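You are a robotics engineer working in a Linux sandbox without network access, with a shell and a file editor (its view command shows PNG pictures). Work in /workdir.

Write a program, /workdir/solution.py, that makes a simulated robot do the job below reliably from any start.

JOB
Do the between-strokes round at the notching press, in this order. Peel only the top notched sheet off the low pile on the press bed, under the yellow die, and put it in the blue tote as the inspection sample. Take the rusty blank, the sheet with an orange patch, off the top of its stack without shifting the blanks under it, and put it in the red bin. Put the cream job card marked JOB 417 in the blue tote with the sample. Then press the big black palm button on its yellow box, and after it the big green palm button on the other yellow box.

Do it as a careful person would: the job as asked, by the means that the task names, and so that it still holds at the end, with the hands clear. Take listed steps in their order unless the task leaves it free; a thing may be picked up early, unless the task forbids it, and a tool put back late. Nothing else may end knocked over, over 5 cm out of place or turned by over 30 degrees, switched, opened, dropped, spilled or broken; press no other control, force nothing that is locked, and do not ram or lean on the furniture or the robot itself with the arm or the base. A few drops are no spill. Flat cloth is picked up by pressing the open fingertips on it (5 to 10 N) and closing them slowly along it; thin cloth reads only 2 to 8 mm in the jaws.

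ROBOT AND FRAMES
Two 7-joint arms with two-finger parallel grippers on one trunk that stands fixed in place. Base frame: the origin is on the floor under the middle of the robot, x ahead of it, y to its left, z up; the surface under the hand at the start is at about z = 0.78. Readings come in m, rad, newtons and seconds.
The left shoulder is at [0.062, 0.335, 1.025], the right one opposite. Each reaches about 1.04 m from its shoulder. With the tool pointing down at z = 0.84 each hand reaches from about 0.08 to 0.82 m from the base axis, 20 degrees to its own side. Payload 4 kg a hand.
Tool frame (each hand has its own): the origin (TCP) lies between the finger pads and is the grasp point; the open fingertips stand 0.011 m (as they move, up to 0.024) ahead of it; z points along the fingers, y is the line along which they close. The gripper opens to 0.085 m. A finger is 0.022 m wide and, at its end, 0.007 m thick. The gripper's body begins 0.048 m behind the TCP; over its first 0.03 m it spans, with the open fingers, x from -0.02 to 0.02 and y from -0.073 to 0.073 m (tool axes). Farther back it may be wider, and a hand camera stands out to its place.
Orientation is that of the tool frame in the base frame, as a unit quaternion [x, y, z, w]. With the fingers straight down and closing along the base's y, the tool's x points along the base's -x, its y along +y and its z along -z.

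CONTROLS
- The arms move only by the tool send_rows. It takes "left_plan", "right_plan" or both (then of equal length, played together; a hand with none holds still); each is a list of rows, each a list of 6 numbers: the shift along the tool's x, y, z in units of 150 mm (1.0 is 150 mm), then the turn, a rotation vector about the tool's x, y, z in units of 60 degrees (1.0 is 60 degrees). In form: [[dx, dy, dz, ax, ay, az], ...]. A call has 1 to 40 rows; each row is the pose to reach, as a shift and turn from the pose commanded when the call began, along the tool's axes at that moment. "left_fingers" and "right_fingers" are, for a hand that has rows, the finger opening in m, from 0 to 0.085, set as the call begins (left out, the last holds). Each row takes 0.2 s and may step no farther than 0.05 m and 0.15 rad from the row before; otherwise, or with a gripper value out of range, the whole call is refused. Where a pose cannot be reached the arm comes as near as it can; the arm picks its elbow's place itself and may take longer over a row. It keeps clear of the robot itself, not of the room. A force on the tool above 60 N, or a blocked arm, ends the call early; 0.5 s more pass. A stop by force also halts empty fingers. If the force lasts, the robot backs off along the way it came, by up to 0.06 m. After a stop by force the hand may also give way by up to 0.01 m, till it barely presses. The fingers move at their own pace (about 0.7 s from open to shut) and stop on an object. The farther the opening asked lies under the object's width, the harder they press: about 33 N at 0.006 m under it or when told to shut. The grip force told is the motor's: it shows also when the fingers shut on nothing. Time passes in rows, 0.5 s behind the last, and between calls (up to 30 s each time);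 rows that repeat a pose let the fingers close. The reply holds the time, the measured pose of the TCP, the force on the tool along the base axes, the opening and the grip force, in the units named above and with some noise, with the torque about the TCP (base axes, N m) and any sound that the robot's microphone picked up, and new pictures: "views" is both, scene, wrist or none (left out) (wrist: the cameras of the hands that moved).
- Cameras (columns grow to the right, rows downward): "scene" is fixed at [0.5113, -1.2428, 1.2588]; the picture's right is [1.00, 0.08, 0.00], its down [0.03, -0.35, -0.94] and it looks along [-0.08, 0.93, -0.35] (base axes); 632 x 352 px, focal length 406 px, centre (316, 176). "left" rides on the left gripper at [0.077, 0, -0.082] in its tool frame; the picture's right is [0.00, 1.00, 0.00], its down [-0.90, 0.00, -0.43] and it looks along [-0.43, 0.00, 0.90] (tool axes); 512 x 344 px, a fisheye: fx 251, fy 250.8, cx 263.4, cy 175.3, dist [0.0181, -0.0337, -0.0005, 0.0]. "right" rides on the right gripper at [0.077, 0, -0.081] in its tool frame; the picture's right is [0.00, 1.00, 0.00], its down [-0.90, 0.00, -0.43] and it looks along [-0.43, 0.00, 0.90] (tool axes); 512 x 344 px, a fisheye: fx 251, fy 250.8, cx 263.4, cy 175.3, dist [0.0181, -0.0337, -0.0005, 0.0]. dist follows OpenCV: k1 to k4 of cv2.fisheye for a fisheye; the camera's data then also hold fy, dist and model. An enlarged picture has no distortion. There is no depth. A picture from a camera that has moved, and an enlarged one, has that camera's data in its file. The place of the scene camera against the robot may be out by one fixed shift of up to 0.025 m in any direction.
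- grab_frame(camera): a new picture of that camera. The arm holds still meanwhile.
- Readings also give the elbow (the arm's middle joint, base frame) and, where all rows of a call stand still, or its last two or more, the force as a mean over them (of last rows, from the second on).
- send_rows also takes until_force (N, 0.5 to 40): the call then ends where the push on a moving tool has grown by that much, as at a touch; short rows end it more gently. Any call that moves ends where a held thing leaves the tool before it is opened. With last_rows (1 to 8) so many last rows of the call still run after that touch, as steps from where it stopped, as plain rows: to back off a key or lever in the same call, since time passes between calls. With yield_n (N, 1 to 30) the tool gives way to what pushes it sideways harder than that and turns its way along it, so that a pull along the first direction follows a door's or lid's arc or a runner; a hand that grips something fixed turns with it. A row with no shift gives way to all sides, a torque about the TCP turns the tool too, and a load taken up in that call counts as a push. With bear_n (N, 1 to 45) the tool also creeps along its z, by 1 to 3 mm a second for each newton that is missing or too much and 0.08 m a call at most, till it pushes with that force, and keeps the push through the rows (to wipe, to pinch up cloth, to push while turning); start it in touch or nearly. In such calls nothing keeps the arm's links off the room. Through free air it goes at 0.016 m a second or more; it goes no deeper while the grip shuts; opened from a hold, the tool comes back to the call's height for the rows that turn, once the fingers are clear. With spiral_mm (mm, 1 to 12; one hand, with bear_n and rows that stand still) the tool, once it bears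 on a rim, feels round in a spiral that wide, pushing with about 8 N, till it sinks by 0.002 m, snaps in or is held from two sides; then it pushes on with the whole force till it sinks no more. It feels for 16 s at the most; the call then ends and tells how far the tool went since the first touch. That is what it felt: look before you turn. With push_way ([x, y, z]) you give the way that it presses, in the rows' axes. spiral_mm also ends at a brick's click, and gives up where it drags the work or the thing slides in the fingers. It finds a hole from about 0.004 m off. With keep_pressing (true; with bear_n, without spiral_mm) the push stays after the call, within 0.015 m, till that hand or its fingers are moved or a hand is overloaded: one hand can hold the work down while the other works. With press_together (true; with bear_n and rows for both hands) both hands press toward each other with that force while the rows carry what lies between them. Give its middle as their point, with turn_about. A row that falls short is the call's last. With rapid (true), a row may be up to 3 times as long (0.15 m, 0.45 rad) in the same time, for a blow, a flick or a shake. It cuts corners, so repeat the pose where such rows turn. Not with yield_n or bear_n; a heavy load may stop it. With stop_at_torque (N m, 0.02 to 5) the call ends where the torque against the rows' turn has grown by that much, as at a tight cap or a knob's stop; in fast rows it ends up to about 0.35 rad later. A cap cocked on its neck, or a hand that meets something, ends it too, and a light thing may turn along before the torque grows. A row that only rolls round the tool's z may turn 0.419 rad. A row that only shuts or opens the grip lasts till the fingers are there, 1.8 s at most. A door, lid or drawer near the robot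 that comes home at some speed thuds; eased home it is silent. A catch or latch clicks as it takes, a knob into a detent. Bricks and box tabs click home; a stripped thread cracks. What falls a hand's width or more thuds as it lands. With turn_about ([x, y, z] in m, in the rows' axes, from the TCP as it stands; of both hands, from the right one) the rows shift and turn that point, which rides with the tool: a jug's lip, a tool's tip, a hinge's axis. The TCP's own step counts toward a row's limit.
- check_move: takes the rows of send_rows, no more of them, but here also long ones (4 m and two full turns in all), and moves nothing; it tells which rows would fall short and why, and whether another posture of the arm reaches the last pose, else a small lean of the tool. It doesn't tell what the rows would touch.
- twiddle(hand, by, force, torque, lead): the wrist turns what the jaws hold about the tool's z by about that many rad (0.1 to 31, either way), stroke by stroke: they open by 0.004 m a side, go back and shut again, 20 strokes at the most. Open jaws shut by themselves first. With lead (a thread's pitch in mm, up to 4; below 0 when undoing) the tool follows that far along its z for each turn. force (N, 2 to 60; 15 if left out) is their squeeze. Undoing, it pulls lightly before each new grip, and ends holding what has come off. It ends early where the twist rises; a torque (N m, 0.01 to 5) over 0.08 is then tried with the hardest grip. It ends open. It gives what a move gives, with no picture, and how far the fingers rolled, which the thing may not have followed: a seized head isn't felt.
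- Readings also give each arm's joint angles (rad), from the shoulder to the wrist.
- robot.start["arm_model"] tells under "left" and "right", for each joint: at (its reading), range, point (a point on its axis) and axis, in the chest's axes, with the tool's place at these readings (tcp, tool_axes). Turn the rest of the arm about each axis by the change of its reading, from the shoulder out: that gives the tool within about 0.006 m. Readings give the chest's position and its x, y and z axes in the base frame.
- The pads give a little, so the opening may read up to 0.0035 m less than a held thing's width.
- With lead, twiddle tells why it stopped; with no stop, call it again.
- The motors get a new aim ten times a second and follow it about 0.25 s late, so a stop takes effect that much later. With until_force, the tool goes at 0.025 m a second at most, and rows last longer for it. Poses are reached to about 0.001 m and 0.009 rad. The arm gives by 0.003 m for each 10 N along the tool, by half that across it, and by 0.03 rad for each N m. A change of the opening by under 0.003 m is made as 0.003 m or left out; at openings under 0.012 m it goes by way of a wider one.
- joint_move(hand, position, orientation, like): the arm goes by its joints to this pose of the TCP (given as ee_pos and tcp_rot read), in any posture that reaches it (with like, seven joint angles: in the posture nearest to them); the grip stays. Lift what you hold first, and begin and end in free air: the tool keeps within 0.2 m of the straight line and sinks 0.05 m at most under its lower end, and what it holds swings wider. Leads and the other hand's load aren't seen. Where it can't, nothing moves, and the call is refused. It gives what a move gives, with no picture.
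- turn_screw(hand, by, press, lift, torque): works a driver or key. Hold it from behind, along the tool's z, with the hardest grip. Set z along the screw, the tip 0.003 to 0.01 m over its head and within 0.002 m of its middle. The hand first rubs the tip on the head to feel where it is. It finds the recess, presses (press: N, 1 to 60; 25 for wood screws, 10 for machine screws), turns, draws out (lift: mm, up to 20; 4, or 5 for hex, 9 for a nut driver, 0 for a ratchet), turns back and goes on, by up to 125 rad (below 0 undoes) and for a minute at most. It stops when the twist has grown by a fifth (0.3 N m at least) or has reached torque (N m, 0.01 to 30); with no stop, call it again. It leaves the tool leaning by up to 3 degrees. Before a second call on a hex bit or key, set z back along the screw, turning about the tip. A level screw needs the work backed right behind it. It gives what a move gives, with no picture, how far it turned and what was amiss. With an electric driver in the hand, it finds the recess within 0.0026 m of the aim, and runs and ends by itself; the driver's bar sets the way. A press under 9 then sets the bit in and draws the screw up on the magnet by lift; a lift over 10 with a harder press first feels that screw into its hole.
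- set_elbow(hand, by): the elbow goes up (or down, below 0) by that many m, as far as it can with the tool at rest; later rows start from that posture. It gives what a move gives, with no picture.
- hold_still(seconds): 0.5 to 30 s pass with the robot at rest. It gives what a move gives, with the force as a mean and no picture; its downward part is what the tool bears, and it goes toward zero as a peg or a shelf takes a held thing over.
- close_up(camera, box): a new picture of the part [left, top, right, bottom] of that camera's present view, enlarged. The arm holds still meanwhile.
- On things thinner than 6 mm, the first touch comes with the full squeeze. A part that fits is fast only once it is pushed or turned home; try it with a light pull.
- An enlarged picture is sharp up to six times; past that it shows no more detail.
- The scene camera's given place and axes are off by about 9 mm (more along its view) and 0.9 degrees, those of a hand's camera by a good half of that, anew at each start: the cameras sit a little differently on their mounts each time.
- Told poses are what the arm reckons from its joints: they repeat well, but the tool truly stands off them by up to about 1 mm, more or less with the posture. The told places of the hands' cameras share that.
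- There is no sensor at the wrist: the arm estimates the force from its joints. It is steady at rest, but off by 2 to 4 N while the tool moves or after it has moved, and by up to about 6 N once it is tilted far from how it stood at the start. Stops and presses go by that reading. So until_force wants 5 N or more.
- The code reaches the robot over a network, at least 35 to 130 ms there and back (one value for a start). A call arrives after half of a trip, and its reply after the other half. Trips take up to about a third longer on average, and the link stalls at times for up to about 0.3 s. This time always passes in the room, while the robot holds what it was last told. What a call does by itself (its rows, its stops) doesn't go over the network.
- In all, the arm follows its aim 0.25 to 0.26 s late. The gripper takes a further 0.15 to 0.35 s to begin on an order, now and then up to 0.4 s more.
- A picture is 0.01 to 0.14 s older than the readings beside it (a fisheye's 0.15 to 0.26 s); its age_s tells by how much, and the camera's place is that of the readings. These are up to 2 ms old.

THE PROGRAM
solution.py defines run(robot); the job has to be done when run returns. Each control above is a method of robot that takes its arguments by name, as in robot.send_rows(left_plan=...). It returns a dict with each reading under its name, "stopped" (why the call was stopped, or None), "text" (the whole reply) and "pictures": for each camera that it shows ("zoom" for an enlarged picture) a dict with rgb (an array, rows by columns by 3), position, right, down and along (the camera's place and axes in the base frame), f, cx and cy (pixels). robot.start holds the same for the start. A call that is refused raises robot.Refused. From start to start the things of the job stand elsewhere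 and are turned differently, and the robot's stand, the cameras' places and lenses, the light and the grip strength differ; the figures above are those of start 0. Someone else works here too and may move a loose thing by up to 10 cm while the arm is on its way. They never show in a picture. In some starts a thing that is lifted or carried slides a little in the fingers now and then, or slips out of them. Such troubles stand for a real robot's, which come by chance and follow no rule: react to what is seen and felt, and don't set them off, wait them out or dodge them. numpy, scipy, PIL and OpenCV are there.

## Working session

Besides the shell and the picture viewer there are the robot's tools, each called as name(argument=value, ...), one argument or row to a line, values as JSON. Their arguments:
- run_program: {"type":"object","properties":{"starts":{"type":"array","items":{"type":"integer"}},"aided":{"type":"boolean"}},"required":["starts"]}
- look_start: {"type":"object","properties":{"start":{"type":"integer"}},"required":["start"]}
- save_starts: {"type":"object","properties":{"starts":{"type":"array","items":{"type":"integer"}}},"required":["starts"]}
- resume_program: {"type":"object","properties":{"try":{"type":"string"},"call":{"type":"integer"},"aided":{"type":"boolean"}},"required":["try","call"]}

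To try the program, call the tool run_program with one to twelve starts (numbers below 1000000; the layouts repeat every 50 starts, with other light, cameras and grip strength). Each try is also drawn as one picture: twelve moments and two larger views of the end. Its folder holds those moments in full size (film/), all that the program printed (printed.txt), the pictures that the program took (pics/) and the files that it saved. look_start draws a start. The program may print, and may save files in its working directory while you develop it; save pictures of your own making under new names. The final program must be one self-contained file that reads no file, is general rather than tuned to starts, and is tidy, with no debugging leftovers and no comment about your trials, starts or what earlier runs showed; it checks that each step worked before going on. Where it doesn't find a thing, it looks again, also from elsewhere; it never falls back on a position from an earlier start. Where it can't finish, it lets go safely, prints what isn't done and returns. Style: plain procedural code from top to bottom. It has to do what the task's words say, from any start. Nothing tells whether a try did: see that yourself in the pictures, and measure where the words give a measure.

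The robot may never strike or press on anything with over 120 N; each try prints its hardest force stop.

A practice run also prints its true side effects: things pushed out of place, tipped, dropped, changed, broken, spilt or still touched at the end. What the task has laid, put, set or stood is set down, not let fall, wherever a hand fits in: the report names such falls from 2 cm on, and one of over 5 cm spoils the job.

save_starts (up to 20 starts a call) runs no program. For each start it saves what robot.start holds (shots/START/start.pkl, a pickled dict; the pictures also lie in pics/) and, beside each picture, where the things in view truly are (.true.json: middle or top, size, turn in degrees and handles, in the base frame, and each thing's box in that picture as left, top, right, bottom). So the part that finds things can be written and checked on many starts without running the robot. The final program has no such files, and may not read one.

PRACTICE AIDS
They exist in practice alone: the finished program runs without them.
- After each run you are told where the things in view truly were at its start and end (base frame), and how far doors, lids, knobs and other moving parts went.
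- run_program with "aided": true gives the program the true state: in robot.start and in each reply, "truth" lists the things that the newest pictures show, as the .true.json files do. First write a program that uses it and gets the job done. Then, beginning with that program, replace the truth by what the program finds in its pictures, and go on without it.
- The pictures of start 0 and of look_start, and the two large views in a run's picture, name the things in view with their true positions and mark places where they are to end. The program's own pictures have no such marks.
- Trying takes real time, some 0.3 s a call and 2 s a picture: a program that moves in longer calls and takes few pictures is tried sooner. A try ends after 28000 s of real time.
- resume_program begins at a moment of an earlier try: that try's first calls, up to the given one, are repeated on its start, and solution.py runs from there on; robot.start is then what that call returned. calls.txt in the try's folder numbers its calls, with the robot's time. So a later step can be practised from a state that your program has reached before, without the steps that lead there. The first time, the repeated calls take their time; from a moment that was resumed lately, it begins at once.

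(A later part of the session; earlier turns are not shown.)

```bash
cd /workdir; ls; ls src dev runs; cat dev/mk.sh; wc -l src/*
```

```text
dev
log.txt
pics
runs
shots
solution.py
src
start0
tab.py
dev:
blk.py
coll.py
e1.py
e10.py
e2.py
e3.py
e4.py
e5.py
e6.py
e7.py
e8.py
e9.py
grid.py
kin.py
lg.sh
lib.py
mk.sh
mont.py
offline.py
steps.py
study.py

runs:
004_start0
005_start20
006_start0
007_start0
007_start1
007_start2
008_start1
009_start1
009_start3
010_start1
011_start1
012_start1
013_start0
013_start1
014_start50
014_start53
015_start53
016_start53
016_start91
017_start53
018_start53
019_start52
019_start66
019_start68
019_start70
019_start78
019_start91
019_start92
019_start99
020_start92
021_start92
022_start92
023_start92
024_start92
025_start102
025_start108
025_start111
025_start116
025_start124
025_start127
025_start128
025_start133
025_start138
025_start141
025_start142
025_start149
026_start142
027_start127
028_start127
029_start127
030_start127
031_start127

src:
p1.py
p2_truth.py
p3.py
shim.py
t1.py
t2.py
t3.py
#!/bin/bash
cd /workdir/src
case $1 in
 truth) cat p1.py p2_truth.py p3.py shim.py > ../solution.py;;
 dev) cat p1.py p2.py p3.py shim.py $2 > ../solution.py;;
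 final) cat p1.py p2.py p3.py | grep -v '^ *note(' > ../solution.py;;
esac
  332 src/p1.py
   24 src/p2_truth.py
  255 src/p3.py
   33 src/shim.py
   25 src/t1.py
   10 src/t2.py
   21 src/t3.py
  700 total
```

```bash
cd /workdir; cat src/p1.py
```

```text
"""The between-strokes round at the notching press.

Each flat thing is slid part way off its support, pinched by its faces, tilted up
about its far edge and set down in its box. Then the two palm buttons are pressed.
Lengths are in metres and angles in degrees; a pose is (position, rotation matrix).
"""
import itertools

import cv2
import numpy as np
from scipy.optimize import least_squares, minimize
from scipy.spatial.transform import Rotation

UP = np.array([0.0, 0.0, 1.0])
SIDE = {"left": 1, "right": -1}
BENCH = 0.78
TRAVEL_HEIGHT = 1.13
BUTTON_TOP = 0.857

# The flat things. top: the height where it lies. edges: the headings to come from.
# standoff, lean, spread: the hand's distance, pitch and opening as it looks and slides.
# spot, press, slide: where and how hard the fingertips bear, and how far they draw it.
# depth, pitches, preload: reach of the pads over the edge, their slopes, their first push.
# rows, drift: how long the tilting up takes and where the far edge goes meanwhile.
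STEEL = dict(size=(0.185, 0.12), edges=(0,), standoff=0.136, lean=55, spread=0.085, spot=-0.003, press=7,
             depth=0.031, pitches=(41, 44, 47), preload=0.007, rows=16, drift=(0.004, 0, 0))
SHEET = dict(STEEL, name="notched sheet", top=0.787, slide=0.046, pitches=(43, 45, 47), hands=("right", "left"))
BLANK = dict(STEEL, name="rusty blank", top=0.8805, slide=0.037, hands=("left",))
CARD = dict(name="job card", size=(0.127, 0.076), top=0.812, edges=(0, 90, 180, 270), hands=("right", "left"),
            standoff=0.09, lean=70, spread=0.03, spot=0.008, press=5, slide=0.017,
            depth=0.021, pitches=(46, 50), preload=0.002, rows=5, drift=(-0.012, 0, 0.01))
TOTE = dict(name="blue tote", rim=0.90, outer=(0.297, 0.197), mouth=(0.272, 0.173), floor=(0.27, 0.166))
BIN = dict(name="red bin", rim=0.905, outer=(0.235, 0.15), mouth=(0.22, 0.141), floor=(0.22, 0.136))

# Fixed furniture to keep off, as x and y spans from the black palm button and a z span.
FURNITURE = [
    ((-0.34, 0.07), (-1.2, 1.0), (0.70, BENCH)),     # bench
    ((-0.04, 0.04), (-0.04, 0.04), (BENCH, 0.858)),  # black palm button
    ((-0.04, 0.04), (-0.42, -0.34), (BENCH, 0.858)),  # green palm button
    ((-0.05, 0.05), (0.14, 0.50), (BENCH, 0.84)),    # control box
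    ((-0.032, -0.008), (0.163, 0.187), (0.84, 0.857)),  # reset button
    ((-0.023, 0.013), (0.252, 0.288), (0.84, 0.871)),  # mode selector
    ((-0.03, 0.0), (0.32, 0.40), (0.84, 0.857)),     # stop and start buttons
    ((-0.025, 0.025), (0.425, 0.475), (0.84, 0.885)),  # emergency stop
    ((-0.15, -0.06), (-0.91, -0.81), (BENCH, 0.88)),  # mains isolator
    ((0.331, 0.8), (-0.45, 0.05), (0.877, 1.7)),     # die and ram
]
# The robot's own arm columns and mast, in the base frame.
COLUMNS = [((0.0, 0.12), (0.27, 0.39), (0.7, 1.1)), ((0.0, 0.12), (-0.39, -0.27), (0.7, 1.1)),
           ((-0.10, -0.02), (-0.04, 0.04), (0.7, 1.6))]

state = {}   # the robot, its last reply and the hand cameras' mounts
places = {}  # name -> (position, heading of the long side) as last seen


# ---------------------------------------------------------------- geometry

def heading(angle):
    return np.array([np.cos(np.radians(angle)), np.sin(np.radians(angle)), 0.0])


def turned(axis, angle):
    return Rotation.from_rotvec(np.multiply(axis, np.radians(angle))).as_matrix()


def tilted(angle, tilt):
    """Axes (ahead, left, normal) of a plane that slopes down towards a heading."""
    return turned(UP, angle) @ turned([0, 1, 0], tilt)


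def camera_up(angle, pitch):
    """Tool rotation that points along a heading, pitched down, with the camera on top."""
    return tilted(angle, pitch) @ np.array([[0, 0, 1], [0, -1, 0], [1, 0, 0]])


def tip_ahead(opening):
    """How far the fingertips stand ahead of the TCP at this opening."""
    return np.sqrt(0.0575 ** 2 - (opening / 2 - 0.0056) ** 2) - 0.033


def raised(pose, height):
    return pose[0] + height * UP, pose[1]


def between(start, stops, step, turn):
    """Poses from start through the stops, at most step (m) and turn (rad) apart."""
    poses = []
    for (p, a), (q, b) in zip([start] + stops, stops):
        twist = Rotation.from_matrix(a.T @ b).as_rotvec()
        count = int(np.ceil(max(np.linalg.norm(q - p) / step, np.linalg.norm(twist) / turn, 1)))
        for share in np.arange(1, count + 1) / count:
            poses.append((p + (q - p) * share, a @ Rotation.from_rotvec(twist * share).as_matrix()))
    return poses


# ---------------------------------------------------------------- clearance

def hand_balls(opening):
    """Spheres (x, y, z, radius) in the tool frame that cover the hand and wrist."""
    tip, bend = tip_ahead(opening), 0.8 * (1 - opening / 0.085)
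    link = np.array([opening / 2 + 0.0245, tip - 0.051])
    knuckle = np.array([0.0306 + 0.0315 * np.cos(bend) + 0.0038 * np.sin(bend),
                        -0.0835 + 0.0315 * np.sin(bend) - 0.0038 * np.cos(bend)])
    balls = [(0, 0, z, 0.04) for z in (-0.09, -0.115, -0.14)]
    balls += [(0, 0, z, 0.047) for z in (-0.18, -0.22, -0.26, -0.31)]
    balls += [(0.082, 0, -0.088, 0.024), (-0.048, 0, -0.09, 0.026),
              (0.06, 0.027, -0.152, 0.024), (0.06, -0.027, -0.152, 0.024)]
    for sx, sy in itertools.product((-1, 1), repeat=2):
        balls += [(sx * 0.007, sy * (opening / 2 + 0.004), tip - back, 0.004) for back in (0.004, 0.018, 0.033)]
        balls += [(sx * 0.011, sy * y, z, 0.009) for y, z in (link, (link + knuckle) / 2, knuckle)]
    return np.array(balls)


def obstacles():
    """Blocks (origin, heading, spans) for the furniture and the boxes' walls found so far."""
    blocks = [(np.zeros(3), 0, spans) for spans in COLUMNS]
    if "black" in places:
        blocks += [(places["black"][0] * [1, 1, 0], 0, spans) for spans in FURNITURE]
    for box in (TOTE, BIN):
        if box["name"] in places:
            at, angle = places[box["name"]]
            (a, b), (c, d) = np.divide(box["mouth"], 2), np.divide(box["outer"], 2)
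            walls = [((a, c), (-d, d)), ((-c, -a), (-d, d)), ((-c, c), (b, d)), ((-c, c), (-d, -b))]
            blocks += [(at * [1, 1, 0], angle, wall + ((BENCH, box["rim"]),)) for wall in walls]
    return blocks


def clearance(poses, opening):
    """Smallest gap between the hand at these poses and any obstacle."""
    balls = hand_balls(opening)
    points = np.array([p + balls[:, :3] @ rotation.T for p, rotation in poses])
    gap = 1.0
    for origin, angle, spans in obstacles():
        low, high = np.transpose(spans)
        local = (points - origin) @ turned(UP, angle)
        outside = np.maximum(low - local, local - high)
        distance = np.linalg.norm(np.maximum(outside, 0), axis=2) + np.minimum(outside.max(axis=2), 0)
        gap = min(gap, (distance - balls[:, 3]).min())
    return gap


def crowding(gap):
    """Cost of passing an obstacle this closely."""
    return np.inf if gap < 0.003 else 100 * max(0.012 - gap, 0)


# ---------------------------------------------------------------- arm model

def forward(hand, joints):
    """Tool positions and rotations, joint points and joint axes for a batch of postures."""
    model = state["robot"].start["arm_model"][hand]
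    rotation = np.tile(np.eye(3), (len(joints), 1, 1))
    shift = np.tile(state["robot"].start["chest position"], (len(joints), 1))
    points, axes = [], []
    for i, (axis, point) in enumerate(zip(np.array(model["axis"]), np.array(model["point"]))):
        points.append(rotation @ point + shift)
        axes.append(rotation @ axis)
        step = Rotation.from_rotvec(np.outer(joints[:, i] - model["at"][i], axis)).as_matrix()
        shift = shift + np.einsum("nij,nj->ni", rotation, point - step @ point)
        rotation = rotation @ step
    return (rotation @ model["tcp"] + shift, rotation @ np.transpose(model["tool_axes"]),
            np.stack(points, 1), np.stack(axes, 1))


def joint_limits(hand):
    return np.transpose(state["robot"].start["arm_model"][hand]["range"])


def inverse(hand, joints, pose, rounds):
    """Damped least squares from a batch of postures to a pose; also tells which arrived."""
    for _ in range(rounds):
        tcp, rotation, points, axes = forward(hand, joints)
        twist = Rotation.from_matrix(pose[1] @ rotation.transpose(0, 2, 1)).as_rotvec()
        error = np.hstack([pose[0] - tcp, 0.3 * twist])
        rates = np.concatenate([np.cross(axes, tcp[:, None] - points), 0.3 * axes], axis=2)
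        step = rates @ np.linalg.solve(rates.transpose(0, 2, 1) @ rates + 1e-3 * np.eye(6), error[..., None])
        step = step[..., 0] / np.maximum(1, 2 * np.abs(step).max(axis=1))
        joints = np.clip(joints + step, *joint_limits(hand))
    return joints, np.linalg.norm(error, axis=1) < 0.002


def strain(hand, joints):
    """Cost of postures near joint limits, twisted, with a straight wrist or a low or inward elbow."""
    low, high = joint_limits(hand)
    room = np.minimum(joints - low, high - joints) * [1, 1, 1, 2, 1, 1, 1]
    elbow = forward(hand, joints)[2][:, 3]
    return (10 * (np.maximum(0.5 - room, 0) ** 2).sum(axis=1) + 2 * np.maximum(0.4 - np.abs(joints[:, 5]), 0)
            + 10 * np.maximum(1.27 - elbow[:, 2], 0) + 5 * np.maximum(0.2 - SIDE[hand] * elbow[:, 1], 0)
            + 10 * np.maximum(-0.05 - elbow[:, 0], 0) + 0.8 * joints[:, 2] ** 2)


def postures(hand, poses):
    """(cost, joints) at the first pose from which the other poses can be followed, cheapest first."""
    now = np.array(state["reply"][hand + "_joint angles"])
    seeds = np.random.default_rng(0).uniform([-1.5, 0, -1, 0.6, -1, 0.5, -3], [1.5, 1, 1, 2, 1, 1.8, 3], (50, 7))
    first, arrived = inverse(hand, np.vstack([now, seeds]), poses[0], 25)
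    first = joints = first[arrived & (first[:, 5] > 0)]
    if not len(first):
        return []
    cost = strain(hand, first)
    for stop in between(poses[0], poses[1:], 0.08, 0.35):
        joints, arrived = inverse(hand, joints, stop, 4)
        cost = np.where(arrived, np.maximum(cost, strain(hand, joints)), np.inf)
    cost += 0.1 * np.linalg.norm(first - now, axis=1)
    return [(cost[i], first[i]) for i in np.argsort(cost) if np.isfinite(cost[i])]


# ---------------------------------------------------------------- motion

def call(control, **arguments):
    """Use a control; readings that its reply lacks are kept from the one before."""
    state["reply"] = {**state["reply"], **getattr(state["robot"], control)(**arguments)}
    return state["reply"]


def tool(hand):
    reply = state["reply"]
    return np.array(reply[hand + "_ee_pos"]), Rotation.from_quat(reply[hand + "_tcp_rot"]).as_matrix()


def opening(hand):
    return state["reply"][hand + "_width"]


def as_rows(start, poses):
    origin, axes = start
    return [np.r_[axes.T @ (p - origin) / 0.15,
                  Rotation.from_matrix(axes.T @ rotation).as_rotvec(degrees=True) / 60].tolist()
            for p, rotation in poses]


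def send(hand, stops, step=0.035, settle=1, fingers=None, start=None, **options):
    """Send rows through the stops; start is the commanded pose if the arm is held off it.

    Returns why the robot stopped early, or None.
    """
    start = start or tool(hand)
    poses = between(start, stops, step, 0.11) + [stops[-1]] * settle
    if fingers is not None:
        options[hand + "_fingers"] = float(fingers)
    while poses:
        batch, poses = poses[:26], poses[26:]
        stopped = call("send_rows", **{hand + "_plan": as_rows(start, batch)}, **options)["stopped"]
        if stopped:
            return stopped
        start = batch[-1]
    return None


def move(hand, stops, **options):
    """Move through free air and make sure of arriving."""
    stopped = send(hand, stops, **options)
    if not stopped and np.linalg.norm(tool(hand)[0] - stops[-1][0]) > 0.0015:
        stopped = send(hand, stops[-1:])
    if stopped or np.linalg.norm(tool(hand)[0] - stops[-1][0]) > 0.006:
        raise RuntimeError(f"the {hand} hand did not arrive ({stopped or 'out of reach'})")


def touch(hand, pose, above, below):
    """Go down slowly to a touch that must come near the pose; tell how far above it that was."""
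    for _ in range(3):
        stopped = send(hand, [raised(pose, -below - 0.008)], step=0.002, settle=0, until_force=5)
        height = tool(hand)[0][2] - pose[0][2]
        if not stopped or height < -below:
            break
        if height < above:
            return height
    raise RuntimeError(f"the {hand} hand felt no touch where it should")


def joints_to(hand, pose, joints, halvings=3):
    """Go to a pose in the given posture; a move that the robot refuses is made in halves."""
    try:
        stopped = call("joint_move", hand=hand, position=pose[0].tolist(), like=joints.tolist(),
                       orientation=Rotation.from_matrix(pose[1]).as_quat().tolist())["stopped"]
    except state["robot"].Refused as refusal:
        if not halvings:
            raise RuntimeError(f"the {hand} arm's move was refused ({refusal})") from None
        middle = (joints + state["reply"][hand + "_joint angles"]) / 2
        tcp, rotation, _, _ = forward(hand, middle[None])
        joints_to(hand, (tcp[0], rotation[0]), middle, halvings - 1)
        joints_to(hand, pose, joints, halvings - 1)
    else:
        if stopped:
            raise RuntimeError(f"the {hand} arm was stopped on its way ({stopped})")


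def swing(hand, poses):
    """Go by the joints to the first pose, in a posture that suits the others as well."""
    now = np.array(state["reply"][hand + "_joint angles"])
    lowest = min(tool(hand)[0][2], poses[0][0][2]) - 0.04
    for _, joints in postures(hand, poses)[:25]:
        tcp, rotation, _, _ = forward(hand, np.linspace(now, joints, 16))
        if (tcp[:, 2].min() > lowest and rotation[:, 2, 2].max() < -0.3
                and clearance(list(zip(tcp, rotation))[1:], 0.085) > 0.02):
            joints_to(hand, poses[0], joints)
            return True
    return False


def travel(hand, poses):
    """Swing to the first pose, if need be by way of the arm's resting place."""
    if not (swing(hand, poses) or swing(hand, [rest_pose(hand)]) and swing(hand, poses)):
        raise RuntimeError(f"the {hand} arm found no way to its work")


def rest_pose(hand):
    return np.array([0.42, 0.52 * SIDE[hand], 1.17]), camera_up(0, 80)


def overhead(hand, pose):
    """The pose at travelling height, back from the press and leaning as the arm finds easy."""
    at = np.array([min(pose[0][0], 0.62), pose[0][1], TRAVEL_HEIGHT])
    easy = 0.8 * (at - [0.06, 0.33 * SIDE[hand], TRAVEL_HEIGHT]) - UP
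    return at, Rotation.align_vectors([easy], [pose[1][:, 2]])[0].as_matrix() @ pose[1]


def rise(hand):
    """Take the hand up to travelling height."""
    now = tool(hand)
    if now[0][2] < TRAVEL_HEIGHT - 0.02:
        move(hand, [raised(now, 0.03), overhead(hand, now)])


def use_only(hand):
    """Put the other arm to rest."""
    other = "left" if hand == "right" else "right"
    if np.linalg.norm(tool(other)[0] - rest_pose(other)[0]) > 0.03:
        rise(other)
        travel(other, [rest_pose(other)])
```

```bash
cd /workdir; cat src/p3.py; cat src/p2_truth.py; cat src/shim.py
```

```text
# ---------------------------------------------------------------- taking a flat thing

def facing(flat, angle):
    """The flat's centre, its own heading nearest to angle, and its size along and across that."""
    at, long_side = places[flat["name"]]
    quarters = round((angle - long_side) / 90)
    length, width = flat["size"][::-1] if quarters % 2 else flat["size"]
    return at, long_side + 90 * quarters, length, width


def grip_pose(grip, far_edge, angle, tilt, pitch=None, spare=0.0):
    """Tool pose with the flat tilted up about its far edge and the pads sloping by pitch.

    The near edge rests on the lower pad and the upper fingertip on the flat's face,
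    with the jaws spare wider than that.
    """
    pads = tilted(angle, tilt if pitch is None else pitch)
    skew = np.radians(grip["skew"])
    along, across = pads @ [np.cos(skew), np.sin(skew), 0], pads[:, 2] * grip["roll"]
    gape = 0.0 if pitch is None else grip["depth"] * np.tan(np.radians(pitch - tilt))
    near_edge = far_edge + tilted(angle, tilt) @ [-grip["length"], grip["offset"], 0]
    tip = near_edge + pads @ [grip["depth"] - 0.011 * abs(np.sin(skew)), 0.012 * np.sin(skew), (gape - spare) / 2]
    return tip - along * tip_ahead(gape), np.column_stack([np.cross(across, along), across, along])


def jaw_gape(grip):
    return grip["depth"] * np.tan(np.radians(grip["pitch"])) + 0.008


def view_pose(flat, at, angle):
    """Pose from which the hand's camera sees the whole flat, also once it is slid out."""
    return at - flat["standoff"] * heading(angle) + 0.11 * UP, camera_up(angle, flat["lean"])


def slide_pose(flat, at, angle):
    """Pose that puts both fingertips on the flat, well over its support."""
    rotation = camera_up(angle, flat["lean"])
    return at + flat["spot"] * heading(angle) - rotation @ [-0.011, 0, tip_ahead(flat["spread"])], rotation


def pinch_way(grip, at, angle):
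    """Poses from the side of the overhanging flat to the pinch."""
    pinch = grip_pose(grip, at + heading(angle) * grip["length"] / 2, angle, 0, grip["pitch"], 0.008)
    back = pinch[0] - (grip["depth"] + 0.01) * tilted(angle, grip["pitch"])[:, 0] + 0.005 * UP
    return [(back + 0.09 * UP, pinch[1]), (back, pinch[1]), raised(pinch, 0.005), pinch]


def grip_choices(flat, wanted, remaining):
    """(cost, grip, way) of the pinches at one edge that keep clear, the best for each attitude."""
    at, angle, length, width = facing(flat, wanted)
    view, slide = view_pose(flat, at, angle), slide_pose(flat, at, angle)
    back = -remaining * heading(angle)
    if clearance([view, slide, (slide[0] + back, slide[1])], flat["spread"]) < 0.003:
        return []
    choices = []
    for skew, roll in itertools.product((0, 20, 40, 55), (1, -1)):
        best = (np.inf,)
        for pitch, offset in itertools.product(flat["pitches"], (0, -0.08, 0.08, -0.15, 0.15)):
            cost = 0.15 * (pitch - flat["pitches"][0]) + 0.05 * skew + 4 * abs(offset)
            if cost < best[0]:
                grip = dict(angle=angle, length=length, width=width, depth=flat["depth"],
                            pitch=pitch, roll=roll, skew=skew * roll, offset=offset * width)
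                way = [raised(view, 0.04)] + pinch_way(grip, at + back, angle)
                cost += crowding(clearance(between(view, way, 0.03, 0.3), jaw_gape(grip)))
                if cost < best[0]:
                    best = cost, grip, [view, slide] + way
        if np.isfinite(best[0]):
            choices.append(best)
    return choices


def plan_grips(flat, box, hands, angles, remaining):
    """(cost, grip, way) for a flat that has yet to be slid by remaining, cheapest first."""
    choices = [choice for angle in angles for choice in grip_choices(flat, angle, remaining)]
    plans = []
    for (cost, grip, way), hand in itertools.product(sorted(choices, key=lambda choice: choice[0]), hands):
        way = [overhead(hand, way[0])] + way
        limit = min([np.inf] + [plan[0] for plan in plans]) - 1.2
        arm = postures(hand, way) if cost + 0.6 < limit else []
        if arm and cost + arm[0][0] < limit:
            placings = plan_placings(dict(grip, hand=hand), box)
            if placings:
                plans.append((cost + arm[0][0] + placings[0][0], dict(grip, hand=hand), way))
    return sorted(plans, key=lambda plan: plan[0])


def slide_out(hand, flat, angle, distance):
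    """Press the fingertips on the flat and draw it back by distance."""
    at, angle, _, _ = facing(flat, angle)
    pose = slide_pose(flat, at, angle)
    back = -heading(angle)
    move(hand, [(pose[0] + 0.03 * back + 0.04 * UP, pose[1]), raised(pose, 0.01)], settle=2)
    touch(hand, pose, 0.005, 0.006)
    push = dict(bear_n=flat["press"], push_way=(pose[1].T @ -UP).tolist(), settle=2)
    send(hand, [(tool(hand)[0], pose[1])], **push)
    send(hand, [(tool(hand)[0] + (distance + 0.003) * back, pose[1])], step=0.004, **push)
    send(hand, [(tool(hand)[0] + 0.025 * UP, pose[1])], step=0.015, settle=0)


def pinch_up(hand, flat, grip):
    """Close the jaws on the overhanging edge and tilt the flat up into them."""
    at, angle, length, _ = facing(flat, grip["angle"])
    way = pinch_way(grip, at, angle)
    move(hand, [raised(tool(hand), 0.04)] + way[:2], fingers=jaw_gape(grip))
    move(hand, way[2:3], step=0.01)
    # The upper fingertip holds the flat down, or the closing jaws would squirt it away.
    sink = touch(hand, way[3], 0.003, 0.007) - flat["preload"]
    pressed = raised(way[3], sink)
    send(hand, [pressed], settle=2)
    send(hand, [pressed], start=pressed, fingers=0, settle=2)
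    arc = []
    drift = tilted(angle, 0) @ flat["drift"]
    for share in np.arange(1, flat["rows"] + 1) / flat["rows"]:
        far_edge = at + heading(angle) * length / 2 + share * drift + (1 - share) * sink * UP
        arc.append(grip_pose(grip, far_edge, angle, grip["pitch"] * share, grip["pitch"]))
    send(hand, arc, start=pressed)


def holding(hand):
    return 0.0003 < opening(hand) < 0.005


def take(flat, box):
    """Get the flat into a hand, at travelling height; returns the grip."""
    options = plan_grips(flat, box, flat["hands"], flat["edges"], flat["slide"])
    if not options:
        raise RuntimeError(f"there is no room to take the {flat['name']}")
    _, grip, way = min(options, key=lambda option: option[0])
    hand = grip["hand"]
    note("GRIP", grip, [round(o[0], 2) for o in options])
    use_only(hand)
    rise(hand)
    travel(hand, way)
    move(hand, [way[1]], fingers=flat["spread"])
    find_flat(hand, flat, first=True)
    at, angle, length, _ = facing(flat, grip["angle"])
    view = view_pose(flat, at, angle)
    goal = at - flat["slide"] * heading(angle)
    for _ in range(4):
        remaining = (places[flat["name"]][0] - goal) @ heading(angle)
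        if remaining < 0.003:
            break
        slide_out(hand, flat, angle, remaining)
        move(hand, [view])
        find_flat(hand, flat, first=False)
    pinch_up(hand, flat, grip)
    if not holding(hand):
        raise RuntimeError("not held")
    now = tool(hand)
    back = -heading(angle) * (0.05 if flat is SHEET else 0)
    move(hand, [raised(now, 0.02), (now[0] + back + 0.05 * UP, now[1])])
    rise(hand)
    return grip


# ---------------------------------------------------------------- setting it down

def placing_way(grip, box, quarter, tilt):
    """Poses from above the box to the flat's far edge on its floor, and the way out."""
    at, long_side = places[box["name"]]
    angle = long_side + 90 * quarter
    reach = min(box["floor"][quarter % 2] / 2 - 0.007, grip["length"] / 2 + 0.05)
    slack = (box["floor"][1 - quarter % 2] - grip["width"]) / 2 - 0.008
    aside = np.clip(grip["skew"] * 0.0008, -slack, slack)
    far_edge = at * [1, 1, 0] + (BENCH + 0.004) * UP + reach * heading(angle) + aside * heading(angle + 90)
    entry = far_edge - min(0.035, reach) * heading(angle)
    steep = max(tilt, 80)
    above, down = grip_pose(grip, entry, angle, steep), grip_pose(grip, far_edge, angle, tilt)
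    out = down[0] - (grip["depth"] + 0.015) * tilted(angle, tilt)[:, 0], down[1]
    return [raised(above, 1.17 - above[0][2]), raised(above, box["rim"] - BENCH + 0.015), raised(above, 0.03),
            raised(down, 0.012), down, out, raised(out, 0.1)]


def plan_placings(grip, box):
    """(cost, grip as the flat will lie, side of the box, tilt), cheapest first."""
    flipped = dict(grip, roll=-grip["roll"], skew=-grip["skew"], offset=-grip["offset"])
    options = []
    for quarter, (extra, held) in itertools.product(range(4), ((0, grip), (1, flipped))):
        along, across = box["floor"][::-1] if quarter % 2 else box["floor"]
        if grip["length"] > along - 0.01 or grip["width"] > across - 0.02:
            continue
        costs = {}
        for tilt in range(34, 83, 4):
            way = placing_way(held, box, quarter, tilt)
            costs[tilt] = tilt / 40 + crowding(min(clearance(between(way[1], way[2:5], 0.02, 0.1), 0),
                                                   clearance(between(way[4], way[4:], 0.02, 0.1), 0.016)))
        for tilt in sorted(costs, key=costs.get)[:4:3]:
            arm = np.isfinite(costs[tilt]) and postures(grip["hand"], placing_way(held, box, quarter, tilt))
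            if arm:
                options.append((costs[tilt] + extra + arm[0][0], held, quarter, tilt))
    return sorted(options, key=lambda option: option[0])


def put(grip, box):
    """Stand the held flat on the floor of the box, lean it over and let it go."""
    hand = grip["hand"]
    options = plan_placings(grip, box)
    if not options:
        raise RuntimeError(f"the {box['name']} is out of reach")
    _, held, quarter, tilt = options[0]
    note("PUT", quarter, tilt, held["roll"] == grip["roll"], [round(o[0], 2) for o in options])
    travel(hand, placing_way(held, box, quarter, tilt))
    find_box(hand, box)
    way = placing_way(held, box, quarter, tilt)
    move(hand, way[1:2])
    find_box(hand, box)
    way = placing_way(held, box, quarter, tilt)
    move(hand, way[1:4], step=0.02)
    touch(hand, way[4], 0.01, 0.01)
    find_box(hand, box)
    lift = tool(hand)[0][2] - way[4][0][2]
    send(hand, [tool(hand)], fingers=0.016, settle=3)
    move(hand, [raised(pose, lift) for pose in way[5:]], step=0.015)
    move(hand, [way[0]])
    find_box(hand, box)


# ---------------------------------------------------------------- the palm buttons

def press_button(colour):
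    at = places[colour][0]
    hand = "left" if at[1] > 0 else "right"
    use_only(hand)
    rise(hand)
    upright = camera_up(0, 90)
    view = at - 0.05 * heading(0) + 0.14 * UP, upright
    travel(hand, [overhead(hand, view), view, (at, upright)])
    move(hand, [view], fingers=0.085)
    find_button(hand, colour)
    top = places[colour][0] + tip_ahead(0) * UP, upright
    move(hand, [raised(top, 0.06), raised(top, 0.012)], fingers=0, settle=2)
    pressed = False
    for _ in range(6):
        send(hand, [raised(top, -0.02)], step=0.0015, settle=0, until_force=12)
        pressed = "click" in state["reply"]["text"] or pressed
        note("BUTTON", tool(hand)[0] - top[0], pressed)
        if pressed and tool(hand)[0][2] < top[0][2] - 0.005 or state["reply"][hand + "_wrist_force"][2] > 42:
            break
    send(hand, [raised(top, 0.03)], step=0.02)
    rise(hand)


def run(robot):
    state.clear()
    places.clear()
    state.update(robot=robot, reply=robot.start, mounts={})
    try:
        survey()
        for flat, box in ((SHEET, TOTE), (BLANK, BIN), (CARD, TOTE)):
            put(take(flat, box), box)
        press_button("black")
        press_button("green")
    except RuntimeError as trouble:
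        note("FAILED", trouble)
        print(trouble)
TRUE = {"blue tote": "dispatch tote", "red bin": "reject bin", "black": "black palm button", "green": "green palm button"}
def from_truth(name, reply):
    ts = [t for t in reply.get("truth", []) if t["name"] == TRUE.get(name, name)]
    if not ts: return False
    t = max(ts, key=lambda t: t["centre"][2]); c = np.array(t["centre"]); yaw = t.get("yaw", 0) + (90 if name == "red bin" else 0)
    if name in ("black", "green"): c[2] = BUTTON_TOP
    if name == "job card": c[2] += 0.001
    if name in places:
        old = places[name]; yaw = old[1] + (yaw - old[1] + 90) % 180 - 90
        if np.linalg.norm(c - old[0]) > 0.003: note("MOVED", name, old, c, yaw)
    places[name] = c, yaw
    return True
def find_flat(hand, flat, first): from_truth(flat["name"], call("grab_frame", camera=hand))
def find_box(hand, box): from_truth(box["name"], call("grab_frame", camera=hand))
def find_button(hand, colour): from_truth(colour, call("grab_frame", camera=hand))
def survey():
    replies = [state["robot"].start]
    for hand in ("left", "right"):
        s = SIDE[hand]
        for pose in [(np.array([0.42, 0.28 * s, 1.12]), camera_up(90 * s, 85)), (np.array([0.47, 0.22 * s, 1.17]), camera_up(0, 62)),
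                     (np.array([0.42, 0.40 * s, 1.10]), camera_up(-80 * s, 85)), rest_pose(hand)]:
            travel(hand, [pose]); replies.append(call("grab_frame", camera=hand))
    for name in ["blue tote", "red bin", "black", "green", "job card", "notched sheet", "rusty blank"]:
        for r in replies: from_truth(name, r)


import builtins as _b, json as _json, sys as _sys
np.set_printoptions(precision=4, suppress=True, linewidth=200)
_LOG = open("log.txt", "w")
def note(*a): _b.print(*a, file=_LOG, flush=True)
_call = call
_N = [0]; _TRUTH = {}; _LAST = {}
def call(control, **a):
    f = _sys._getframe(1); chain = []
    while f and f.f_code.co_name != "run": chain.append(f.f_code.co_name); f = f.f_back
    try: r = _call(control, **a)
    except Exception as e:
        note("   REFUSED", control, str(e)[:200]); raise
    _N[0] += 1
    h = a.get("hand") or a.get("camera") or ("left" if "left_plan" in a else "right")
    if h not in SIDE: h = "right"
    heard = [l for l in r["text"].split("\n") if l.startswith("heard")]
    note("%3d %5.1f %s %-10s" % (_N[0], r["clock"], h[0], control[:10]), "<".join(chain[:3]), np.array(r[h + "_ee_pos"]), "F", np.array(r[h + "_wrist_force"]), "w", r[h + "_width"], r[h + "_grip_force"],
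         np.array(r[h + "_joint angles"]).round(1) if control == "joint_move" else "", (r["stopped"] or "").split(": ")[-1][:28], *heard)
    if "truth" in r and 0.0003 < r[h + "_width"] < 0.005:
        p, R = tool(h); ts = [t for t in r["truth"] if t["name"] in ("job card", "notched sheet", "rusty blank")]
        if ts:
            t = min(ts, key=lambda t: np.linalg.norm(t["centre"] - p)); note("      HELD", t["name"], (R.T @ (t["centre"] - p)).round(3))
    if "truth" in r and control in ("grab_frame", "close_up"):
        _TRUTH[_N[0]] = dict(who=chain[:3], truth=r["truth"]); _json.dump(_TRUTH, open("truth.json", "w"))
        for n in ("dispatch tote", "reject bin", "job card", "notched sheet", "rusty blank", "sanding block"):
            ts = [t for t in r["truth"] if t["name"] == n]
            if ts:
                t = max(ts, key=lambda t: t["centre"][2])
                if n in _LAST and np.linalg.norm(np.subtract(t["centre"], _LAST[n])) > 0.003: note("      TRUE", n, t["centre"], t["yaw"], "tilt", t["tilt"])
                _LAST[n] = t["centre"]
    return r
```

```bash
cd /workdir; cat src/t3.py; cat /tmp/v.py; cat dev/lib.py dev/grid.py dev/mont.py dev/offline.py dev/lg.sh dev/blk.py tab.py; ls shots | wc -l; ls runs/025_start142 runs/025_start142/pics | head -80
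```

```text
CASES={127:((0.318,0.039),dict(angle=180.0,length=0.076,width=0.127,depth=0.021,pitch=46,roll=-1,skew=-20,offset=0.0)),
 128:((0.35,-0.338),dict(angle=90.0,length=0.127,width=0.076,depth=0.021,pitch=50,roll=-1,skew=-20,offset=0.0)),
 108:((0.318,-0.262),dict(angle=180.0,length=0.076,width=0.127,depth=0.021,pitch=46,roll=-1,skew=0,offset=0.019))}
def run(robot):
    state.update(robot=robot, reply=robot.start, mounts={})
    hand="right"; flat=CARD
    t=[t for t in robot.start["truth"] if t["name"]=="job card"][0]
    xy,grip=min(CASES.values(),key=lambda c:np.linalg.norm(np.subtract(c[0],t["centre"][:2])))
    places["job card"]=(np.array([*xy,0.812]),-90)
    def show():
        note("      ",[(t["name"][:4],t["centre"],t["yaw"],t["tilt"]) for t in state["reply"]["truth"] if t["name"] in ("job card","sanding block")])
    at, angle, length, _ = facing(flat, grip["angle"])
    way = pinch_way(grip, at, angle)
    G=jaw_gape(grip); p=grip["pitch"]
    move(hand, [raised(tool(hand), 0.04)] + way[:2], fingers=G)
    move(hand, way[2:3], step=0.01)
    sink = touch(hand, way[3], 0.003, 0.007); show(); note(sink)
    far=at+heading(angle)*length/2
    def lifted(tilt,G,back=0): return grip_pose(grip,far-back*heading(angle),angle,tilt,p,grip["depth"]*np.tan(np.radians(p-tilt))-G)
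    VARIANT
    move(hand,[raised(tool(hand),0.02),raised(tool(hand),0.05)]); show()
import sys
v=sys.stdin.read().strip().replace('\n','\n    ')
src=''.join(open('/workdir/src/'+f).read() for f in ['p1.py','p2_truth.py','p3.py','shim.py','t3.py'])
open('/workdir/solution.py','w').write(src.replace('VARIANT',v))
import numpy as np, cv2, pickle
from scipy.spatial.transform import Rotation as Rot
np.set_printoptions(precision=4, suppress=True, linewidth=150)
S = {}
def unit(v):
    v=np.asarray(v,float); return v/np.linalg.norm(v)
def frame(z, y):
    z=unit(z); y=np.asarray(y,float); y=unit(y-z*(y@z)); return np.column_stack([np.cross(y,z),y,z])
def rot(axis,deg): return Rot.from_rotvec(unit(axis)*np.radians(deg)).as_matrix()
DOWN=frame([0,0,-1],[0,1,0])
def init(robot):
    S['robot']=robot; S['r']=robot.start
def pose(h):
    r=S['r']; return np.array(r[h+'_ee_pos']), Rot.from_quat(r[h+'_tcp_rot']).as_matrix()
def force(h): return np.array(S['r'][h+'_wrist_force'])
def rows_for(p0,R0,way,step,turn):
    rows=[]; p,R=p0,R0
    for q,Q in way:
        q=np.asarray(q,float); Q=R if Q is None else Q
        rv=Rot.from_matrix(R.T@Q).as_rotvec()
        n=max(1,int(np.ceil(max(np.linalg.norm(q-p)/step,np.linalg.norm(rv)/turn))))
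        for i in range(1,n+1):
            rows.append((p+(q-p)*i/n, R@Rot.from_rotvec(rv*i/n).as_matrix()))
        p,R=q,Q
    return rows
def rel(p0,R0,poses):
    return [[float(x) for x in list(R0.T@(p-p0)/0.15)+list(Rot.from_matrix(R0.T@R).as_rotvec()/np.radians(60))] for p,R in poses]
def go(h,way,step=0.04,turn=0.12,fingers=None,hold=0,**kw):
    p0,R0=pose(h); poses=rows_for(p0,R0,way,step,turn); poses+= [poses[-1]]*hold
    while poses:
        p0,R0=pose(h)
        n=0
        while n<min(40,len(poses)) and np.linalg.norm(Rot.from_matrix(R0.T@poses[n][1]).as_rotvec())<2.6: n+=1
        a={h+'_plan':rel(p0,R0,poses[:n])}; a.update(kw)
        if fingers is not None: a[h+'_fingers']=float(fingers)
        S['r']=r=S['robot'].send_rows(**a); poses=poses[n:]
        if r['stopped']: break
    p,R=pose(h)
    print('go',h,'t=%.1f'%r['clock'],p,'err %.1fmm'%(1000*np.linalg.norm(p-np.array(way[-1][0]))),'F',force(h),'w',r[h+'_width'],r[h+'_grip_force'],'stop',r['stopped'],flush=True)
    return r
def grab(c):
    r=S['robot'].grab_frame(camera=c); S['last']=r; return r['pictures'][c]
def zoom(c,box):
    r=S['robot'].close_up(camera=c,box=[int(b) for b in box]); S['last']=r; return r['pictures']['zoom']
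def project(pic,P):
    P=np.atleast_2d(P)-np.array(pic['position'])
    x,y,z=P@np.array(pic['right']),P@np.array(pic['down']),P@np.array(pic['along'])
    if pic.get('model')=='fisheye':
        r=np.hypot(x,y)+1e-12; t=np.arctan2(r,z); k=pic['dist']
        d=t*(1+k[0]*t**2+k[1]*t**4+k[2]*t**6+k[3]*t**8)/r
        return np.column_stack([pic['cx']+pic['f']*x*d,pic['cy']+pic['fy']*y*d])
    return np.column_stack([pic['cx']+pic['f']*x/z,pic['cy']+pic.get('fy',pic['f'])*y/z])
def zoom_at(c,pic,P,half):
    u,v=project(pic,P)[0]; H,W=np.array(pic['rgb']).shape[:2]; hv=half*H/W
    u=np.clip(u,half,W-half); v=np.clip(v,hv,H-hv)
    return zoom(c,[u-half,v-hv,u+half,v+hv])
def thing(name,r=None):
    r=r or S['robot'].start
    t=r['truth']; t=t['things'] if isinstance(t,dict) else t
    return [x for x in t if x['name']==name]
Z=np.array([0,0,1.0])
def tip_ahead(w):
    y=0.037-(0.0852-w)/2
    return 0.011+np.sqrt(0.0575**2-y*y)-np.sqrt(0.0575**2-0.037**2)
def hdir(deg): return np.array([np.cos(np.radians(deg)),np.sin(np.radians(deg)),0])
def pitched(u,deg,roll):
    t=np.radians(deg); z=np.cos(t)*u-np.sin(t)*Z
    R=frame(z,np.cross(u,Z))      # camera on top
    return R@rot([0,0,1],roll)
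def show(names,cam='scene',at=None,half=70):
    if at is not None: zoom_at(cam,S['robot'].start['pictures']['scene'],at,half)
    else: grab(cam)
    for n in names:
        for t in thing(n,S['last']): print('   TRUE',n,t['centre'],t.get('yaw'),'tilt',t.get('tilt'),t.get('foot_top_z'))
def joints(h): return np.array(S['r'][h+'_joint angles'])
import builtins
_LOG=open('log.txt','w')
def print(*a,**k):
    k.pop('flush',None); builtins.print(*a,file=_LOG,flush=True,**k)
def pile(name,cam,r=None):
    if r is None: grab(cam); r=S['last']
    ts=sorted([t for n in name for t in thing(n,r)],key=lambda t:-(t['centre'][2]+sum(t['foot_top_z'])))
    print('   PILE',' | '.join('%.3f %.3f %.3f %d'%(*t['centre'],t['yaw']) for t in ts))
    return ts
import sys,json,cv2,numpy as np
sys.path.insert(0,'/workdir/dev')
from lib import *
def load(f):
    p=json.load(open(f[:-4]+'.json')); p['rgb']=cv2.imread(f)[:,:,::-1].copy(); return p
def ortho(pic,o,ex,ey,w,h,res):
    xs=(np.arange(int(w/res))+.5)*res-w/2; ys=(np.arange(int(h/res))+.5)*res-h/2
    X,Y=np.meshgrid(xs,ys); P=np.array(o)+X.reshape(-1,1)*np.array(ex)+Y.reshape(-1,1)*np.array(ey)
    uv=project(pic,P).astype(np.float32).reshape(X.shape+(2,))
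    return cv2.remap(np.asarray(pic['rgb'],np.uint8),uv[...,0],uv[...,1],cv2.INTER_CUBIC)
def ticks(im,w,h,res,step=0.01):
    im=im.copy(); ov=im.copy()
    for k in range(-50,51):
        c=(255,255,0) if k%5==0 else (0,255,255)
        x=int(round((k*step+w/2)/res)); y=int(round((k*step+h/2)/res))
        cv2.line(ov,(x,0),(x,9999),c,1); cv2.line(ov,(0,y),(9999,y),c,1)
        if k%5==0:
            cv2.putText(im,str(k),(x+2,12),0,0.4,(255,255,0),1); cv2.putText(im,str(k),(2,y-2),0,0.4,(255,255,0),1)
    return cv2.addWeighted(im,0.8,ov,0.2,0)
def save(f,im): cv2.imwrite(f,im[:,:,::-1])
import sys,cv2,numpy as np,glob,os
out=sys.argv[1]; cols=int(sys.argv[2]); w=int(sys.argv[3]); fs=sys.argv[4:]
ims=[]
for f in fs:
    i=cv2.imread(f); h=int(w*0.66); s=min(w/i.shape[1],h/i.shape[0]); i=cv2.resize(i,None,fx=s,fy=s,interpolation=cv2.INTER_AREA if s<1 else cv2.INTER_CUBIC)
    c=np.zeros((h,w,3),np.uint8); c[:min(h,i.shape[0]),:min(w,i.shape[1])]=i[:h,:w]
    cv2.putText(c,'/'.join(f.split('/')[-3::2])[:-4],(3,14),0,0.45,(0,255,255),1); ims.append(c)
while len(ims)%cols: ims.append(np.zeros_like(ims[0]))
cv2.imwrite(out,np.vstack([np.hstack(ims[i:i+cols]) for i in range(0,len(ims),cols)]))
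import sys,pickle,types,time
sys.path.insert(0,'/workdir')
from tab import truth
exec(''.join(open('/workdir/src/'+f).read() for f in ['p1.py','p2_truth.py','p3.py']))
note=lambda *a:None
for s in map(int,sys.argv[1:]) if sys.argv[1:] else range(50):
    st=pickle.load(open(f'/workdir/shots/{s}/start.pkl','rb')); state.update(robot=types.SimpleNamespace(start=st),reply=dict(st)); places.clear()
    for h in SIDE: state['reply'][h+'_joint angles']=postures(h,[rest_pose(h)])[0][1]
    T={'truth':[t for v in truth(s).values() for t in v]}
    for n in ["blue tote","red bin","black","green","job card","notched sheet","rusty blank"]: from_truth(n,T)
    if 'black' not in places: places['black']=(places['notched sheet'][0]+[-0.284,0.183,0.07],0)
    out=[]; t0=time.time()
    for flat,box in ((SHEET,TOTE),(BLANK,BIN),(CARD,TOTE)):
        o=plan_grips(flat,box,flat['hands'],flat['edges'],flat['slide'])
        if not o: out.append('NONE'); continue
        c,g,_=o[0]; p=plan_placings(g,box)[0]; c-=p[0]
        out.append('%s%4d p%d s%3d o%3d r%2d c%.1f>t%d f%d c%.1f'%(g['hand'][0],g['angle'],g['pitch'],g['skew'],g['offset']*1000,g['roll'],c,p[3],p[1]['roll']!=g['roll'],p[0]))
    print('%2d'%s,' | '.join(out),'%.0fs'%(time.time()-t0),flush=True)
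#!/bin/bash
# usage: lg.sh run from to
sed -n "${2:-1},${3:-999}p" /workdir/runs/$1/log.txt | sed 's/send_rows  send</ /; s/grab_frame/PIC/; s/joint_move swing</J /; s/stopped in row.*force on.*/FORCE/; s/np.float64//g; s/  */ /g; s/\[ /[/g' | cut -c1-190
import json,glob,re,sys
for d in sorted(glob.glob('/workdir/runs/%s*'%sys.argv[1])):
    try: T=json.load(open(d+'/truth.json'))
    except: continue
    b=[(int(k),t['centre'],t['yaw']) for k,v in T.items() for t in v['truth'] if t['name']=='sanding block']
    g=[l for l in open(d+'/log.txt') if l.startswith('GRIP') and "'depth': 0.02" in l]
    if b and g: print(d[-12:],[round((b[-1][1][i]-b[0][1][i])*1000) for i in range(3)],b[-1][2]-b[0][2],b[-1][0],re.sub("'|np.float64","",g[0])[5:130])
import json,glob,pickle,sys
import numpy as np
def truth(s):
    T={}
    for c in ['scene','left','right']:
        for t in json.load(open(f'shots/{s}/pics/000_{c}.true.json'))['things']:
            T.setdefault(t['name'],[])
            if t['centre'] not in [x['centre'] for x in T[t['name']]]: T[t['name']].append(t)
    return T
if __name__=='__main__':
  names=set()
  for s in range(50):
    try: st=pickle.load(open(f'shots/{s}/start.pkl','rb'))
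    except: continue
    T=truth(s); names|=set(T)
    def f(n,y=True):
        if n not in T: return '-'
        t=T[n][0]; return '(%.3f %.3f%s)'%(t['centre'][0],t['centre'][1],' %4d'%t['yaw'] if y else '')
    print(s,'sheet',f('notched sheet'),'rust',f('rusty blank'),'card',f('job card'),'tote',f('dispatch tote'),'bin',f('reject bin'), 'cam',st['pictures']['scene']['position'],st['pictures']['scene']['f'])
  print(names)
50
runs/025_start142:
calls.txt
film
film.png
log.txt
pics
printed.txt
solution.py
truth.json

runs/025_start142/pics:
000_left.json
000_left.png
000_right.json
000_right.png
000_scene.json
000_scene.png
003_left.json
003_left.png
005_left.json
005_left.png
008_left.json
008_left.png
010_left.json
010_left.png
013_right.json
013_right.png
015_right.json
015_right.png
018_right.json
018_right.png
020_right.json
020_right.png
025_right.json
025_right.png
034_right.json
034_right.png
048_right.json
048_right.png
050_right.json
050_right.png
054_right.json
054_right.png
059_right.json
059_right.png
064_left.json
064_left.png
073_left.json
073_left.png
085_left.json
085_left.png
088_left.json
088_left.png
091_left.json
091_left.png
096_left.json
096_left.png
102_right.json
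102_right.png
110_right.json
110_right.png
123_right.json
123_right.png
125_right.json
125_right.png
129_right.json
129_right.png
133_right.json
133_right.png
138_left.json
138_left.png
153_right.json
153_right.png
```

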